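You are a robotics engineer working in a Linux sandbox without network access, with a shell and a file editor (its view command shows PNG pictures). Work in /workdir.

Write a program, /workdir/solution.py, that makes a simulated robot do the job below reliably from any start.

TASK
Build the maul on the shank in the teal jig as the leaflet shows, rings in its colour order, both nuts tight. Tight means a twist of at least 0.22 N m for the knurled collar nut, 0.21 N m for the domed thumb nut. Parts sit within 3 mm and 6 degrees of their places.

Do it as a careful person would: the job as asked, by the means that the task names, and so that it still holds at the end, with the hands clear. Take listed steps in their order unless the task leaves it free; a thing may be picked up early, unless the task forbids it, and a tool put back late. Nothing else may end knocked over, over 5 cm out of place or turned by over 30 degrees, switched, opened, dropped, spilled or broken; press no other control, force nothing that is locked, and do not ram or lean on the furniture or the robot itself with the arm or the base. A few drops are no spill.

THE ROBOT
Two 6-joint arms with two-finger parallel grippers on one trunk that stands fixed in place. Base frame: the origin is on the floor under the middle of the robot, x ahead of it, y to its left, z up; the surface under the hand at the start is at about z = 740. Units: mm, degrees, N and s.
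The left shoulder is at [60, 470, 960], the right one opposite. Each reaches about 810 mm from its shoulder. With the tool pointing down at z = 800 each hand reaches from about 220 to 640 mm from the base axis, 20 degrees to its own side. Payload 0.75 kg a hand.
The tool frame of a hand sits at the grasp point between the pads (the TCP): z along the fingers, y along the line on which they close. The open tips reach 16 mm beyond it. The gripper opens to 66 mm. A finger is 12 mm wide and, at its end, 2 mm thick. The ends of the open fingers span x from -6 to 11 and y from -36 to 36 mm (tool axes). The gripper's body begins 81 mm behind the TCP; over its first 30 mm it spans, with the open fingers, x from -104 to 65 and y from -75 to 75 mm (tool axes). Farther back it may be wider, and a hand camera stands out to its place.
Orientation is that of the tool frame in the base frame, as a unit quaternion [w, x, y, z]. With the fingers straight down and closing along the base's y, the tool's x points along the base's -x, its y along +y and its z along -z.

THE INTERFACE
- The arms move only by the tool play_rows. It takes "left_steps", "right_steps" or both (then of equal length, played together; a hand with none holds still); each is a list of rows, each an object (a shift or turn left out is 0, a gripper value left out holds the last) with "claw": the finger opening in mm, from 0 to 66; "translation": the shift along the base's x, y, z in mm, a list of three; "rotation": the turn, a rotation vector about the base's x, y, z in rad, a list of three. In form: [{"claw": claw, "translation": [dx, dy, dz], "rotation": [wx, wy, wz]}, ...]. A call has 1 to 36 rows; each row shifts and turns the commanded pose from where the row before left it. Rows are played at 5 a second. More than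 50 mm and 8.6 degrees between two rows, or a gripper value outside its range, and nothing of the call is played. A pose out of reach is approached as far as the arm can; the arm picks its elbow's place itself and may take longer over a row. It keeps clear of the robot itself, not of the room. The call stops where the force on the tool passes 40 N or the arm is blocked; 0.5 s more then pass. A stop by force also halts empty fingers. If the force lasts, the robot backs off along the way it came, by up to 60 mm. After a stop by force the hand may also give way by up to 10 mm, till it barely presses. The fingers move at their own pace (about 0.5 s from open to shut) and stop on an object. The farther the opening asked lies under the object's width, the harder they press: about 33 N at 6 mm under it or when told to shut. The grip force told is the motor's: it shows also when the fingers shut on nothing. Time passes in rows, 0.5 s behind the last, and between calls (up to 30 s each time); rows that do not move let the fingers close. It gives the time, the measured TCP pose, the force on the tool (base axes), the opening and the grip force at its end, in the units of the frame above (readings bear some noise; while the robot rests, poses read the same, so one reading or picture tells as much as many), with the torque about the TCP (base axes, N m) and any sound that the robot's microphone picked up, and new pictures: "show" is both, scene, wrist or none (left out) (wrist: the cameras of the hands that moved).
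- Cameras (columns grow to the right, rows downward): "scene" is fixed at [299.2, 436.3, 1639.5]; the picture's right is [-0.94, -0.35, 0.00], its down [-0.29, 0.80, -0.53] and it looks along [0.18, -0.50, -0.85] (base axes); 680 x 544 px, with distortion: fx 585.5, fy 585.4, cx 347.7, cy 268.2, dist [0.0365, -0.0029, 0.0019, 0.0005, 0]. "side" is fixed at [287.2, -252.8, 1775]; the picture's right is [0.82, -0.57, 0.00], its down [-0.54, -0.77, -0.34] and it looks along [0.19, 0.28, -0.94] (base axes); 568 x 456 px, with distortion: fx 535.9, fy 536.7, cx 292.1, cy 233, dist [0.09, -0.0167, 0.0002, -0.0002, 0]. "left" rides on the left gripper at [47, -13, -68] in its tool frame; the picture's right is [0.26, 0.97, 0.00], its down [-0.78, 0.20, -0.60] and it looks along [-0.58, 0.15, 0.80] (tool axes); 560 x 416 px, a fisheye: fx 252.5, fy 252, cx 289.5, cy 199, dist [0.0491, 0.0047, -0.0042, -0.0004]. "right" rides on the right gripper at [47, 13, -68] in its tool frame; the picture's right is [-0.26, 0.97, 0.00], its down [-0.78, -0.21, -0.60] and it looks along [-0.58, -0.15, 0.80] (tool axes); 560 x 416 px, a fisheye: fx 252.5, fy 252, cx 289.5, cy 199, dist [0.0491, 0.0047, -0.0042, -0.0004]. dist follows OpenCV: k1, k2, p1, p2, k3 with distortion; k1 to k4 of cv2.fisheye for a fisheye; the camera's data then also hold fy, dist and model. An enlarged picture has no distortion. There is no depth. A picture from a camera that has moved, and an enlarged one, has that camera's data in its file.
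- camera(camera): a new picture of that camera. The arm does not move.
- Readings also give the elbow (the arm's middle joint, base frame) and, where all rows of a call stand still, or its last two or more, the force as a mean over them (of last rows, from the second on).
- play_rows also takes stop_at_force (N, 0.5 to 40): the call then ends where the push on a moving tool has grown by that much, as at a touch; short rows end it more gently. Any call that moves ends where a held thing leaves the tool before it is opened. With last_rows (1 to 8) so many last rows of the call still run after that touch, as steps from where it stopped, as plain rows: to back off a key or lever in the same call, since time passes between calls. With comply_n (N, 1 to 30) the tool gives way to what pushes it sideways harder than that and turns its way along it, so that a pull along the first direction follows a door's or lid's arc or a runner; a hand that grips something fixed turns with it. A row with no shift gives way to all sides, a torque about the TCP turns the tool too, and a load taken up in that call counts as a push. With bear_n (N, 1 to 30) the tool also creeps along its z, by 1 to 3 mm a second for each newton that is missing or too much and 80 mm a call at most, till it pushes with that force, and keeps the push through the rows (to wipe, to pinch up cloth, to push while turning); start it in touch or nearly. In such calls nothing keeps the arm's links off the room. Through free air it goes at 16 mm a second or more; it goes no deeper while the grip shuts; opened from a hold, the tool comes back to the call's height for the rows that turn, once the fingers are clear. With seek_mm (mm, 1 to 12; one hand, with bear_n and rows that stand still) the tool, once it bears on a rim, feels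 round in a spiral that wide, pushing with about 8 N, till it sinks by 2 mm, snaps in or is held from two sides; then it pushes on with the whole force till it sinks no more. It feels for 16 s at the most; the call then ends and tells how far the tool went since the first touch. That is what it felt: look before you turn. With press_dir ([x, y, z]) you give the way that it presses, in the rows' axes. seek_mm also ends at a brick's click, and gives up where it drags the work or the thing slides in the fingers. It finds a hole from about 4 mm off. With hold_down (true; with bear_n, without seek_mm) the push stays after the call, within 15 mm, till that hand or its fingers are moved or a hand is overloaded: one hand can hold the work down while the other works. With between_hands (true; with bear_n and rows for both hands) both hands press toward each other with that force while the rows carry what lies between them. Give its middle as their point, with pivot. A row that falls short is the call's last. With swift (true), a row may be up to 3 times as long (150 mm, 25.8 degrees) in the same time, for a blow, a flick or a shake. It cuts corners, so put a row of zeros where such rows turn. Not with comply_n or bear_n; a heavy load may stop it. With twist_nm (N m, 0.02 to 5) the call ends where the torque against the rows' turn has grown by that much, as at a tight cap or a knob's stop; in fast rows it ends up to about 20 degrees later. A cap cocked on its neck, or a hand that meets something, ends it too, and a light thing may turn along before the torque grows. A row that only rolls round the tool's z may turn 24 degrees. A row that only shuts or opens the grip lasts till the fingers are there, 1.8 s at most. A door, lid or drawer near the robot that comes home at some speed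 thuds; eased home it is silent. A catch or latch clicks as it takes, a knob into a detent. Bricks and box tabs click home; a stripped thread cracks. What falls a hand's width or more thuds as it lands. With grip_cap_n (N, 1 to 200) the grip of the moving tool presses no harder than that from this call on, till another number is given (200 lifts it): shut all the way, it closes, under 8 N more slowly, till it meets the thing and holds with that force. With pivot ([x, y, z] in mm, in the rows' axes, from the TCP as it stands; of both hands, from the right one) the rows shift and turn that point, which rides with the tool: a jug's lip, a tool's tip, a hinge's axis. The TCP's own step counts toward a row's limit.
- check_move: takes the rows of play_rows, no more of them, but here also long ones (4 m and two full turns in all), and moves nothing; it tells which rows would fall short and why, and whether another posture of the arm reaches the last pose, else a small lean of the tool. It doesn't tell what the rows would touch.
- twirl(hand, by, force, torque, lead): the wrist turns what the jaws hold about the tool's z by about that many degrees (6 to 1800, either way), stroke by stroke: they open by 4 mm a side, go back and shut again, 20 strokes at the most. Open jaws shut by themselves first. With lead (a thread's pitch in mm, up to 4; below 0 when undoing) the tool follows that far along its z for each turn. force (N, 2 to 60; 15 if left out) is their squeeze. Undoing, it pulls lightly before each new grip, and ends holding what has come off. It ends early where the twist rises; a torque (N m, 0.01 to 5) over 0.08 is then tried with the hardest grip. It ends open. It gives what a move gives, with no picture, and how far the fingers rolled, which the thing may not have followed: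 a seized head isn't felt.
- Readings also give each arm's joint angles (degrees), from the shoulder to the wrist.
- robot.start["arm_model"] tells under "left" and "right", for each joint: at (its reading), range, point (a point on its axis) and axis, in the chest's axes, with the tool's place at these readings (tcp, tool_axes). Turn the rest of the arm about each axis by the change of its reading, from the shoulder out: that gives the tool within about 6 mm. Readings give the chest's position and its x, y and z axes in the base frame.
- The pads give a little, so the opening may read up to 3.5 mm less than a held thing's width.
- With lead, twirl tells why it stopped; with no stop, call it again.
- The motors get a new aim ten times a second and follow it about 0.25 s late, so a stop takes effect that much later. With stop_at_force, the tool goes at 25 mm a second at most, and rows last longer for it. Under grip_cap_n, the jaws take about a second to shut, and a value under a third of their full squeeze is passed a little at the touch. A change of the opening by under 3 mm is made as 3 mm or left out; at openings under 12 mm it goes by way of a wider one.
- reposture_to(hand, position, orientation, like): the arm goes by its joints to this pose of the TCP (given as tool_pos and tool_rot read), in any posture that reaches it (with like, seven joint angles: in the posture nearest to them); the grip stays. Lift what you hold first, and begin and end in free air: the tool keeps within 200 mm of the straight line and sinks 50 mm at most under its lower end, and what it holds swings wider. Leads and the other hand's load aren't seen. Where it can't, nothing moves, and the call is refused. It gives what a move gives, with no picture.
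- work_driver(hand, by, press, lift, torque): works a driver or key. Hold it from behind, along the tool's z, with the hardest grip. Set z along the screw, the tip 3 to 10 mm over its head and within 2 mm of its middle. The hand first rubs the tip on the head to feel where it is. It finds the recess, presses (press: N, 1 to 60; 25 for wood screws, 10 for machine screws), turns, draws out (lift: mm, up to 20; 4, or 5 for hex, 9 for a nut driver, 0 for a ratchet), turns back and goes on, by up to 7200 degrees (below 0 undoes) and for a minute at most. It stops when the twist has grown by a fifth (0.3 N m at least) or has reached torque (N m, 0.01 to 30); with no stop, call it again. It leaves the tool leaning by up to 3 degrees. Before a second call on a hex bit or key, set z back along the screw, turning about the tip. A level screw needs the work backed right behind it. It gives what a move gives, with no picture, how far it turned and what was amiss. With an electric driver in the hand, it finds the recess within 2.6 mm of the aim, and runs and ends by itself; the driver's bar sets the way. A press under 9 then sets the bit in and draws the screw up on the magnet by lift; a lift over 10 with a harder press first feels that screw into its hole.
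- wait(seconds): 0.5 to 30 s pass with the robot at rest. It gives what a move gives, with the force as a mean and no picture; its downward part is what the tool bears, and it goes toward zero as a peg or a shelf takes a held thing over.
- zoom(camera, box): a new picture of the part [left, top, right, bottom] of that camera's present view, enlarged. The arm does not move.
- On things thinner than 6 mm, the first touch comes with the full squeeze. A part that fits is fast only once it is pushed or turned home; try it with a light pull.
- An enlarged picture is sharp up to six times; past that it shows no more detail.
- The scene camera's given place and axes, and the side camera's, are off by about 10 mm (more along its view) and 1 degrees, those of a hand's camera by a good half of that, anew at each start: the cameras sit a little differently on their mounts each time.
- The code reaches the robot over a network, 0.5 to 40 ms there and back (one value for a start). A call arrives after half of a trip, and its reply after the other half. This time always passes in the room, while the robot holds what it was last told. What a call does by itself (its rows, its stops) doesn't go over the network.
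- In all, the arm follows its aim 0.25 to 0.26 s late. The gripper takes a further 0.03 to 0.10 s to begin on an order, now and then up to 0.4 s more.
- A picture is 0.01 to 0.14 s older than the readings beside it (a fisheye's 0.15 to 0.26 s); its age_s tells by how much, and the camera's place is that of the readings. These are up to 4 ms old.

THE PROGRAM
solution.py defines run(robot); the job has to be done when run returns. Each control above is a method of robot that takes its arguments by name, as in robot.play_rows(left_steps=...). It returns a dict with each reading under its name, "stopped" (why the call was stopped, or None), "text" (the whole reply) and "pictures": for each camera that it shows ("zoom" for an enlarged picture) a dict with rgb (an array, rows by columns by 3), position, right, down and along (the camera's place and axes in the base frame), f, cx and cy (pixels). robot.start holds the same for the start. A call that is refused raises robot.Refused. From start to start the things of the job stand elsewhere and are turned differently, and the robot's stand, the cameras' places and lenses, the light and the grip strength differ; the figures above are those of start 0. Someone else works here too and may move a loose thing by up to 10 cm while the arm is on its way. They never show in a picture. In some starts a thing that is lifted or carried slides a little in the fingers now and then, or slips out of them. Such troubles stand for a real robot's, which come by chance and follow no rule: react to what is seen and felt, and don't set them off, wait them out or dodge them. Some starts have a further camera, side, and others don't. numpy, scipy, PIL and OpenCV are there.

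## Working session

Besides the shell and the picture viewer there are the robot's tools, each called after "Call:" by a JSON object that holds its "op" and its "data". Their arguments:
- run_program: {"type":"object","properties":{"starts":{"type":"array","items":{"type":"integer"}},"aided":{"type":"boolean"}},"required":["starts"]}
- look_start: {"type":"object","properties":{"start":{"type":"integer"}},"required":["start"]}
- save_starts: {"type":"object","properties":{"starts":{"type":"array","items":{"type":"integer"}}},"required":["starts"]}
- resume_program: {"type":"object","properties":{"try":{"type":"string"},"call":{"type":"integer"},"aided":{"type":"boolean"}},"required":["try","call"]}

Start 0 reads:
time: 0.0
left_tool_pos: [270.5, 100.0, 1068.2]
left_tool_rot: [-0.004, 0.001, 1.0, 0.006]
left_contact_force: [0.1, -0.1, -0.1]
left_torque: [0.01, 0.01, -0.02]
left_grip_width: 65.9
left_finger_force: 0.1
left_joint angles: [60.3, 14.1, 0.0, 70.0, 0.1, 96.9, 60.1]
left_elbow: [124.9, 356.9, 1237.2]
right_tool_pos: [371.3, -189.7, 1019.4]
right_tool_rot: [-0.006, -0.002, 1.0, -0.005]
right_contact_force: [-0.5, 0.1, 0.0]
right_torque: [-0.05, 0.03, -0.02]
right_grip_width: 65.9
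right_finger_force: 0.0
right_joint angles: [41.9, 12.4, 0.0, 81.6, 0.1, 86.9, 41.6]
right_elbow: [150.9, -388.0, 1240.0]
chest position: [-0.0, 0.1, 960.2]
chest axes: [[1.0, 0.0004, 0.0], [-0.0004, 1.0, 0.0], [0.0, 0.0, 1.0]]
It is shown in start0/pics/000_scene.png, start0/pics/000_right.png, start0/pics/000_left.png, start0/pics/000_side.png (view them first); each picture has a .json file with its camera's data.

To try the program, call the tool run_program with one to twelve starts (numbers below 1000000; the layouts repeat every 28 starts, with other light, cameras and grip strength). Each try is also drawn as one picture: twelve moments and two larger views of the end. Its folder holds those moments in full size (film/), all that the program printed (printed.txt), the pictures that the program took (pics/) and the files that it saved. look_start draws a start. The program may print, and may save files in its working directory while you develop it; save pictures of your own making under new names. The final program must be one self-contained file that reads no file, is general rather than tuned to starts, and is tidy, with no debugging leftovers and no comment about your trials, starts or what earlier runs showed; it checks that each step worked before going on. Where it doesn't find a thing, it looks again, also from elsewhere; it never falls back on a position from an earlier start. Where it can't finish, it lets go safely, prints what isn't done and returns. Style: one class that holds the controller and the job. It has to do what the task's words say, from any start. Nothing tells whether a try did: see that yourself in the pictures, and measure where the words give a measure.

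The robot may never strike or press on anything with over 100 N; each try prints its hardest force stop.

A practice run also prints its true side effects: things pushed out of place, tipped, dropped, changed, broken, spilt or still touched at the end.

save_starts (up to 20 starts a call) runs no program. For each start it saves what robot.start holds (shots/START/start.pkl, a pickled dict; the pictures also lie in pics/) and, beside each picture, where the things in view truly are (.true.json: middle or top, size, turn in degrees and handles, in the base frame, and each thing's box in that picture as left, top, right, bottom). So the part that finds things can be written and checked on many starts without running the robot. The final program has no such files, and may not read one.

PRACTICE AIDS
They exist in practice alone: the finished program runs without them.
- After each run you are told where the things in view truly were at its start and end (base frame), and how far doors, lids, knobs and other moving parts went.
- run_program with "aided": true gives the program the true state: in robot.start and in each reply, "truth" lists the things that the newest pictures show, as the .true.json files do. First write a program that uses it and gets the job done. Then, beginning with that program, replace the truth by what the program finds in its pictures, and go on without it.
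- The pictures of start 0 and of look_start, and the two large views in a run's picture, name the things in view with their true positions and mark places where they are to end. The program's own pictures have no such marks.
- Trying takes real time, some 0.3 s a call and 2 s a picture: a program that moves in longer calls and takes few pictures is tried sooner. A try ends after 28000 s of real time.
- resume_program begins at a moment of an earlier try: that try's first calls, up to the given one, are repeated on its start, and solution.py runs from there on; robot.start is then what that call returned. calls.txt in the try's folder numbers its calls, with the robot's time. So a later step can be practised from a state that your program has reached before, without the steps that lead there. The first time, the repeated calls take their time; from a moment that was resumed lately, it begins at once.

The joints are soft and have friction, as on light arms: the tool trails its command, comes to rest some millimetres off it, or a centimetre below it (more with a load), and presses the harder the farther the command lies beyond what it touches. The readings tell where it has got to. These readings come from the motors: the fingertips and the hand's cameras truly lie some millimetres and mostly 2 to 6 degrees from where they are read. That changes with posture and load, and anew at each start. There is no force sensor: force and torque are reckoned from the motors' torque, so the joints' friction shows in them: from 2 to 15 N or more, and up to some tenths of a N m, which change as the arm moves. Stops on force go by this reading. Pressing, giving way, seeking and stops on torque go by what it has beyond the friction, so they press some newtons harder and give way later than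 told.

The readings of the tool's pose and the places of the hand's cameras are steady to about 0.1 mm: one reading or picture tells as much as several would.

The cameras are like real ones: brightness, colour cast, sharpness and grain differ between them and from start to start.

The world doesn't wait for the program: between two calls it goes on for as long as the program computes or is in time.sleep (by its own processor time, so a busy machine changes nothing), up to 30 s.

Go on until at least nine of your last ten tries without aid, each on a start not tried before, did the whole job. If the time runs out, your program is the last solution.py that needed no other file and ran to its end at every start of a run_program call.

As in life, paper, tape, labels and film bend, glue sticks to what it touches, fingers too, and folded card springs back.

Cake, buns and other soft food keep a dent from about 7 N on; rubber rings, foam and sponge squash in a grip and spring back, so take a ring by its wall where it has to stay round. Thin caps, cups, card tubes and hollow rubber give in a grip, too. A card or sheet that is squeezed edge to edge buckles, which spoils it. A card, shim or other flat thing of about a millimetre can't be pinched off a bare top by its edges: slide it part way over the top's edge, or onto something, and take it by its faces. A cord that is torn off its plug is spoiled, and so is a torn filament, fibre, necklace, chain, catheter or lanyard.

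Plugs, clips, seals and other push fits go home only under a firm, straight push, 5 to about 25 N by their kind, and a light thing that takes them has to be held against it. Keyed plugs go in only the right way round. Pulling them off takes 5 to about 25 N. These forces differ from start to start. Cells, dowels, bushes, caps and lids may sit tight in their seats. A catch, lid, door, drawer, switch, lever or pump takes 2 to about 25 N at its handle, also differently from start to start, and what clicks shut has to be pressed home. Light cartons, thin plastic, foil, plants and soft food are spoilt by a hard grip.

```bash
cd /workdir; ls -laR . | head -50; cat start0/pics/*.json; nproc; free -g; python3 -c "import cv2, scipy, numpy; print(cv2.__version__, scipy.__version__, numpy.__version__)"
```

```text
.:
total 16
drwxr-xr-x  4 agent agent 4096 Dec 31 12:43 .
drwxr-xr-x 22 root  root  4096 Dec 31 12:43 ..
drwxr-xr-x  2 agent agent 4096 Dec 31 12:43 pics
drwxr-xr-x  3 agent agent 4096 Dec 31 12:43 start0

./pics:
total 8
drwxr-xr-x 2 agent agent 4096 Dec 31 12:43 .
drwxr-xr-x 4 agent agent 4096 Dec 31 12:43 ..

./start0:
total 12
drwxr-xr-x 3 agent agent 4096 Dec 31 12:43 .
drwxr-xr-x 4 agent agent 4096 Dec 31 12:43 ..
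drwxr-xr-x 2 agent agent 4096 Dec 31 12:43 pics

./start0/pics:
total 1468
drwxr-xr-x 2 agent agent   4096 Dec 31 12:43 .
drwxr-xr-x 3 agent agent   4096 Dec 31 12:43 ..
-rw-r--r-- 1 agent agent    271 Jan  1  1970 000_left.json
-rw-r--r-- 1 agent agent 350827 Jan  1  1970 000_left.png
-rw-r--r-- 1 agent agent    276 Jan  1  1970 000_right.json
-rw-r--r-- 1 agent agent 262699 Jan  1  1970 000_right.png
-rw-r--r-- 1 agent agent    275 Jan  1  1970 000_scene.json
-rw-r--r-- 1 agent agent 510439 Jan  1  1970 000_scene.png
-rw-r--r-- 1 agent agent    273 Jan  1  1970 000_side.json
-rw-r--r-- 1 agent agent 344525 Jan  1  1970 000_side.png
{"position": [223.4, 85.9, 1136.3], "right": [-0.2535, 0.9672, 0.0141], "down": [0.7819, 0.1964, 0.5916], "along": [0.5695, 0.161, -0.8061], "f": 252.5, "cx": 289.5, "cy": 199.0, "fy": 252.0, "dist": [0.0491, 0.0047, -0.0042, -0.0004], "model": "fisheye", "age_s": 0.244}{"position": [324.4, -176.3, 1087.1], "right": [0.2515, 0.9678, -0.0136], "down": [0.7843, -0.1955, 0.5887], "along": [0.5671, -0.1587, -0.8083], "f": 252.5, "cx": 289.5, "cy": 199.0, "fy": 252.0, "dist": [0.0491, 0.0047, -0.0042, -0.0004], "model": "fisheye", "age_s": 0.178}{"position": [299.2, 436.3, 1639.5], "right": [-0.9385, -0.3452, 0.0], "down": [-0.2927, 0.7959, -0.5299], "along": [0.1829, -0.4973, -0.8481], "f": 585.5, "cx": 347.7, "cy": 268.2, "fy": 585.4, "dist": [0.0365, -0.0029, 0.0019, 0.0005, 0], "model": "radial", "age_s": 0.025}{"position": [287.2, -252.8, 1775.0], "right": [0.8218, -0.5698, 0.0], "down": [-0.5368, -0.7742, -0.3353], "along": [0.191, 0.2755, -0.9421], "f": 535.9, "cx": 292.1, "cy": 233.0, "fy": 536.7, "dist": [0.09, -0.0167, 0.0002, -0.0002, 0], "model": "radial", "age_s": 0.028}2
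               total        used        free      shared  buff/cache   available
Mem:               3           0           3           0           0           3
Swap:              0           0           0
4.12.0 1.16.1 2.3.5
```

View /workdir/start0/pics/000_scene.png

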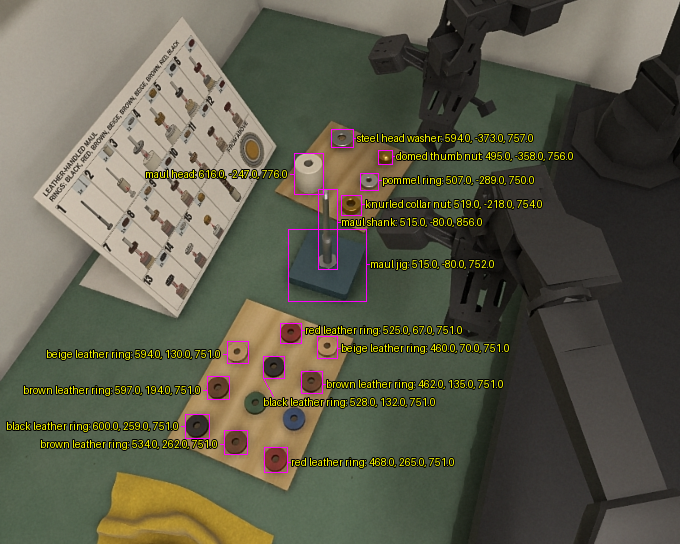

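View /workdir/start0/pics/000_right.png

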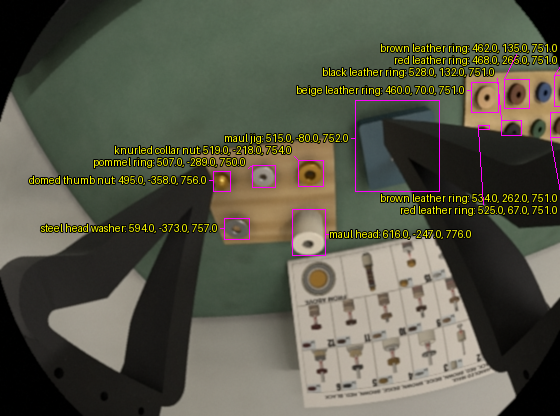

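View /workdir/start0/pics/000_left.png

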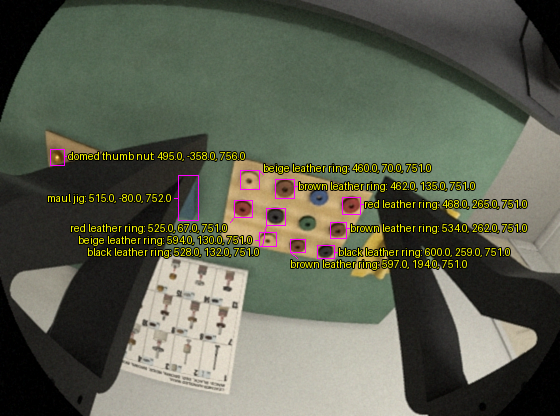

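View /workdir/start0/pics/000_side.png

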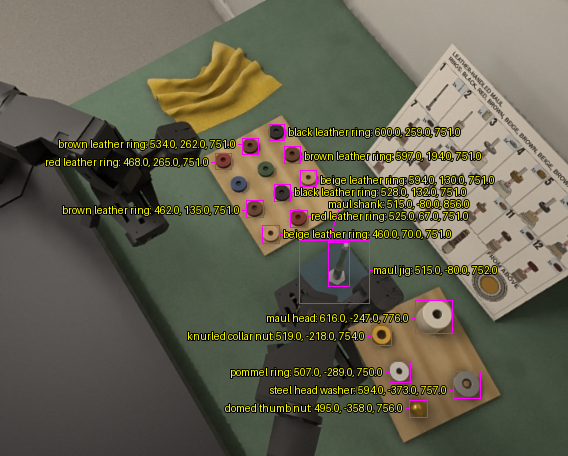

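Call:
{"op": "save_starts", "data": {"starts": [0,1,2,3,4,5,6,7,8,9,10,11,12,13,14,15,16,17,18,19]}}

```text
shots/0: start.pkl, pics/000_scene.true.json, pics/000_right.true.json, pics/000_left.true.json, pics/000_side.true.json
shots/1: start.pkl, pics/000_scene.true.json, pics/000_right.true.json, pics/000_left.true.json, pics/000_side.true.json
shots/2: start.pkl, pics/000_scene.true.json, pics/000_right.true.json, pics/000_left.true.json, pics/000_side.true.json
shots/3: start.pkl, pics/000_scene.true.json, pics/000_right.true.json, pics/000_left.true.json, pics/000_side.true.json
shots/4: start.pkl, pics/000_scene.true.json, pics/000_right.true.json, pics/000_left.true.json, pics/000_side.true.json
shots/5: start.pkl, pics/000_scene.true.json, pics/000_right.true.json, pics/000_left.true.json, pics/000_side.true.json
shots/6: start.pkl, pics/000_scene.true.json, pics/000_right.true.json, pics/000_left.true.json, pics/000_side.true.json
shots/7: start.pkl, pics/000_scene.true.json, pics/000_right.true.json, pics/000_left.true.json, pics/000_side.true.json
shots/8: start.pkl, pics/000_scene.true.json, pics/000_right.true.json, pics/000_left.true.json, pics/000_side.true.json
shots/9: start.pkl, pics/000_scene.true.json, pics/000_right.true.json, pics/000_left.true.json, pics/000_side.true.json
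shots/10: start.pkl, pics/000_scene.true.json, pics/000_right.true.json, pics/000_left.true.json, pics/000_side.true.json
shots/11: start.pkl, pics/000_scene.true.json, pics/000_right.true.json, pics/000_left.true.json, pics/000_side.true.json
shots/12: start.pkl, pics/000_scene.true.json, pics/000_right.true.json, pics/000_left.true.json, pics/000_side.true.json
shots/13: start.pkl, pics/000_scene.true.json, pics/000_right.true.json, pics/000_left.true.json, pics/000_side.true.json
shots/14: start.pkl, pics/000_scene.true.json, pics/000_right.true.json, pics/000_left.true.json, pics/000_side.true.json
shots/15: start.pkl, pics/000_scene.true.json, pics/000_right.true.json, pics/000_left.true.json, pics/000_side.true.json
shots/16: start.pkl, pics/000_scene.true.json, pics/000_right.true.json, pics/000_left.true.json, pics/000_side.true.json
shots/17: start.pkl, pics/000_scene.true.json, pics/000_right.true.json, pics/000_left.true.json, pics/000_side.true.json
shots/18: start.pkl, pics/000_scene.true.json, pics/000_right.true.json, pics/000_left.true.json, pics/000_side.true.json
shots/19: start.pkl, pics/000_scene.true.json, pics/000_right.true.json, pics/000_left.true.json, pics/000_side.true.json
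```

```bash
cd /workdir; ls -R shots | head -40; cat shots/0/pics/*scene*.true.json
```

```text
shots:
0
1
10
11
12
13
14
15
16
17
18
19
2
3
4
5
6
7
8
9

shots/0:
pics
start.pkl

shots/0/pics:
000_left.json
000_left.png
000_left.true.json
000_right.json
000_right.png
000_right.true.json
000_scene.json
000_scene.png
000_scene.true.json
000_side.json
000_side.png
000_side.true.json

{"time_s": 0.0, "things": [{"name": "maul head", "centre": [616.0, -247.0, 776.0], "size": [52.0, 52.0, 60.0], "yaw": 80.0, "tilt": 0, "foot_top_z": [746.0, 806.0], "box": [294, 153, 323, 194]}, {"name": "steel head washer", "centre": [594.0, -373.0, 757.0], "size": [46.0, 46.0, 6.0], "yaw": 80.0, "tilt": 0, "foot_top_z": [754.0, 760.0], "box": [331, 129, 353, 147]}, {"name": "black leather ring", "centre": [528.0, 132.0, 751.0], "size": [34.0, 34.0, 10.0], "yaw": 88.0, "tilt": 0, "foot_top_z": [746.0, 756.0], "box": [263, 356, 284, 378]}, {"name": "red leather ring", "centre": [468.0, 265.0, 751.0], "size": [34.0, 34.0, 10.0], "yaw": 88.0, "tilt": 0, "foot_top_z": [746.0, 756.0], "box": [264, 447, 287, 472]}, {"name": "brown leather ring", "centre": [597.0, 194.0, 751.0], "size": [34.0, 34.0, 10.0], "yaw": 88.0, "tilt": 0, "foot_top_z": [746.0, 756.0], "box": [207, 376, 229, 399]}, {"name": "beige leather ring", "centre": [460.0, 70.0, 751.0], "size": [34.0, 34.0, 10.0], "yaw": 88.0, "tilt": 0, "foot_top_z": [746.0, 756.0], "box": [317, 336, 337, 358]}, {"name": "brown leather ring", "centre": [534.0, 262.0, 751.0], "size": [34.0, 34.0, 10.0], "yaw": 88.0, "tilt": 0, "foot_top_z": [746.0, 756.0], "box": [224, 430, 247, 454]}, {"name": "beige leather ring", "centre": [594.0, 130.0, 751.0], "size": [34.0, 34.0, 10.0], "yaw": 88.0, "tilt": 0, "foot_top_z": [746.0, 756.0], "box": [227, 341, 248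, 363]}, {"name": "brown leather ring", "centre": [462.0, 135.0, 751.0], "size": [34.0, 34.0, 10.0], "yaw": 88.0, "tilt": 0, "foot_top_z": [746.0, 756.0], "box": [301, 371, 322, 393]}, {"name": "red leather ring", "centre": [525.0, 67.0, 751.0], "size": [34.0, 34.0, 10.0], "yaw": 88.0, "tilt": 0, "foot_top_z": [746.0, 756.0], "box": [280, 323, 301, 343]}, {"name": "black leather ring", "centre": [600.0, 259.0, 751.0], "size": [34.0, 34.0, 10.0], "yaw": 88.0, "tilt": 0, "foot_top_z": [746.0, 756.0], "box": [185, 414, 209, 438]}, {"name": "pommel ring", "centre": [507.0, -289.0, 750.0], "size": [36.0, 36.0, 9.0], "yaw": 80.0, "tilt": 0, "foot_top_z": [746.0, 755.0], "box": [360, 173, 378, 190]}, {"name": "knurled collar nut", "centre": [519.0, -218.0, 754.0], "size": [36.0, 36.0, 16.0], "yaw": 80.0, "tilt": 0, "foot_top_z": [746.0, 762.0], "box": [341, 195, 361, 215]}, {"name": "domed thumb nut", "centre": [495.0, -358.0, 756.0], "size": [28.0, 28.0, 20.0], "yaw": 80.0, "tilt": 0, "foot_top_z": [746.0, 766.0], "box": [378, 150, 392, 164]}, {"name": "maul shank", "centre": [515.0, -80.0, 856.0], "size": [32.0, 37.0, 205.0], "yaw": -90.0, "tilt": 0, "foot_top_z": [753.0, 958.0], "box": [318, 189, 337, 269]}, {"name": "maul jig", "centre": [515.0, -80.0, 752.0], "size": [110.0, 110.0, 24.0], "yaw": -90.0, "tilt": 0, "foot_top_z": [740.0, 764.0], "box": [288, 229, 366, 301]}]}
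```

Call:
{"op": "save_starts", "data": {"starts": [20,21,22,23,24,25,26,27,28,29,30,31,32,33,34,35,36,37,38,39]}}

```text
shots/20: start.pkl, pics/000_scene.true.json, pics/000_right.true.json, pics/000_left.true.json, pics/000_side.true.json
shots/21: start.pkl, pics/000_scene.true.json, pics/000_right.true.json, pics/000_left.true.json, pics/000_side.true.json
shots/22: start.pkl, pics/000_scene.true.json, pics/000_right.true.json, pics/000_left.true.json, pics/000_side.true.json
shots/23: start.pkl, pics/000_scene.true.json, pics/000_right.true.json, pics/000_left.true.json, pics/000_side.true.json
shots/24: start.pkl, pics/000_scene.true.json, pics/000_right.true.json, pics/000_left.true.json, pics/000_side.true.json
shots/25: start.pkl, pics/000_scene.true.json, pics/000_right.true.json, pics/000_left.true.json, pics/000_side.true.json
shots/26: start.pkl, pics/000_scene.true.json, pics/000_right.true.json, pics/000_left.true.json, pics/000_side.true.json
shots/27: start.pkl, pics/000_scene.true.json, pics/000_right.true.json, pics/000_left.true.json, pics/000_side.true.json
shots/28: start.pkl, pics/000_scene.true.json, pics/000_right.true.json, pics/000_left.true.json, pics/000_side.true.json
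shots/29: start.pkl, pics/000_scene.true.json, pics/000_right.true.json, pics/000_left.true.json, pics/000_side.true.json
shots/30: start.pkl, pics/000_scene.true.json, pics/000_right.true.json, pics/000_left.true.json, pics/000_side.true.json
shots/31: start.pkl, pics/000_scene.true.json, pics/000_right.true.json, pics/000_left.true.json, pics/000_side.true.json
shots/32: start.pkl, pics/000_scene.true.json, pics/000_right.true.json, pics/000_left.true.json, pics/000_side.true.json
shots/33: start.pkl, pics/000_scene.true.json, pics/000_right.true.json, pics/000_left.true.json, pics/000_side.true.json
shots/34: start.pkl, pics/000_scene.true.json, pics/000_right.true.json, pics/000_left.true.json, pics/000_side.true.json
shots/35: start.pkl, pics/000_scene.true.json, pics/000_right.true.json, pics/000_left.true.json, pics/000_side.true.json
shots/36: start.pkl, pics/000_scene.true.json, pics/000_right.true.json, pics/000_left.true.json, pics/000_side.true.json
shots/37: start.pkl, pics/000_scene.true.json, pics/000_right.true.json, pics/000_left.true.json, pics/000_side.true.json
shots/38: start.pkl, pics/000_scene.true.json, pics/000_right.true.json, pics/000_left.true.json, pics/000_side.true.json
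shots/39: start.pkl, pics/000_scene.true.json, pics/000_right.true.json, pics/000_left.true.json, pics/000_side.true.json
```

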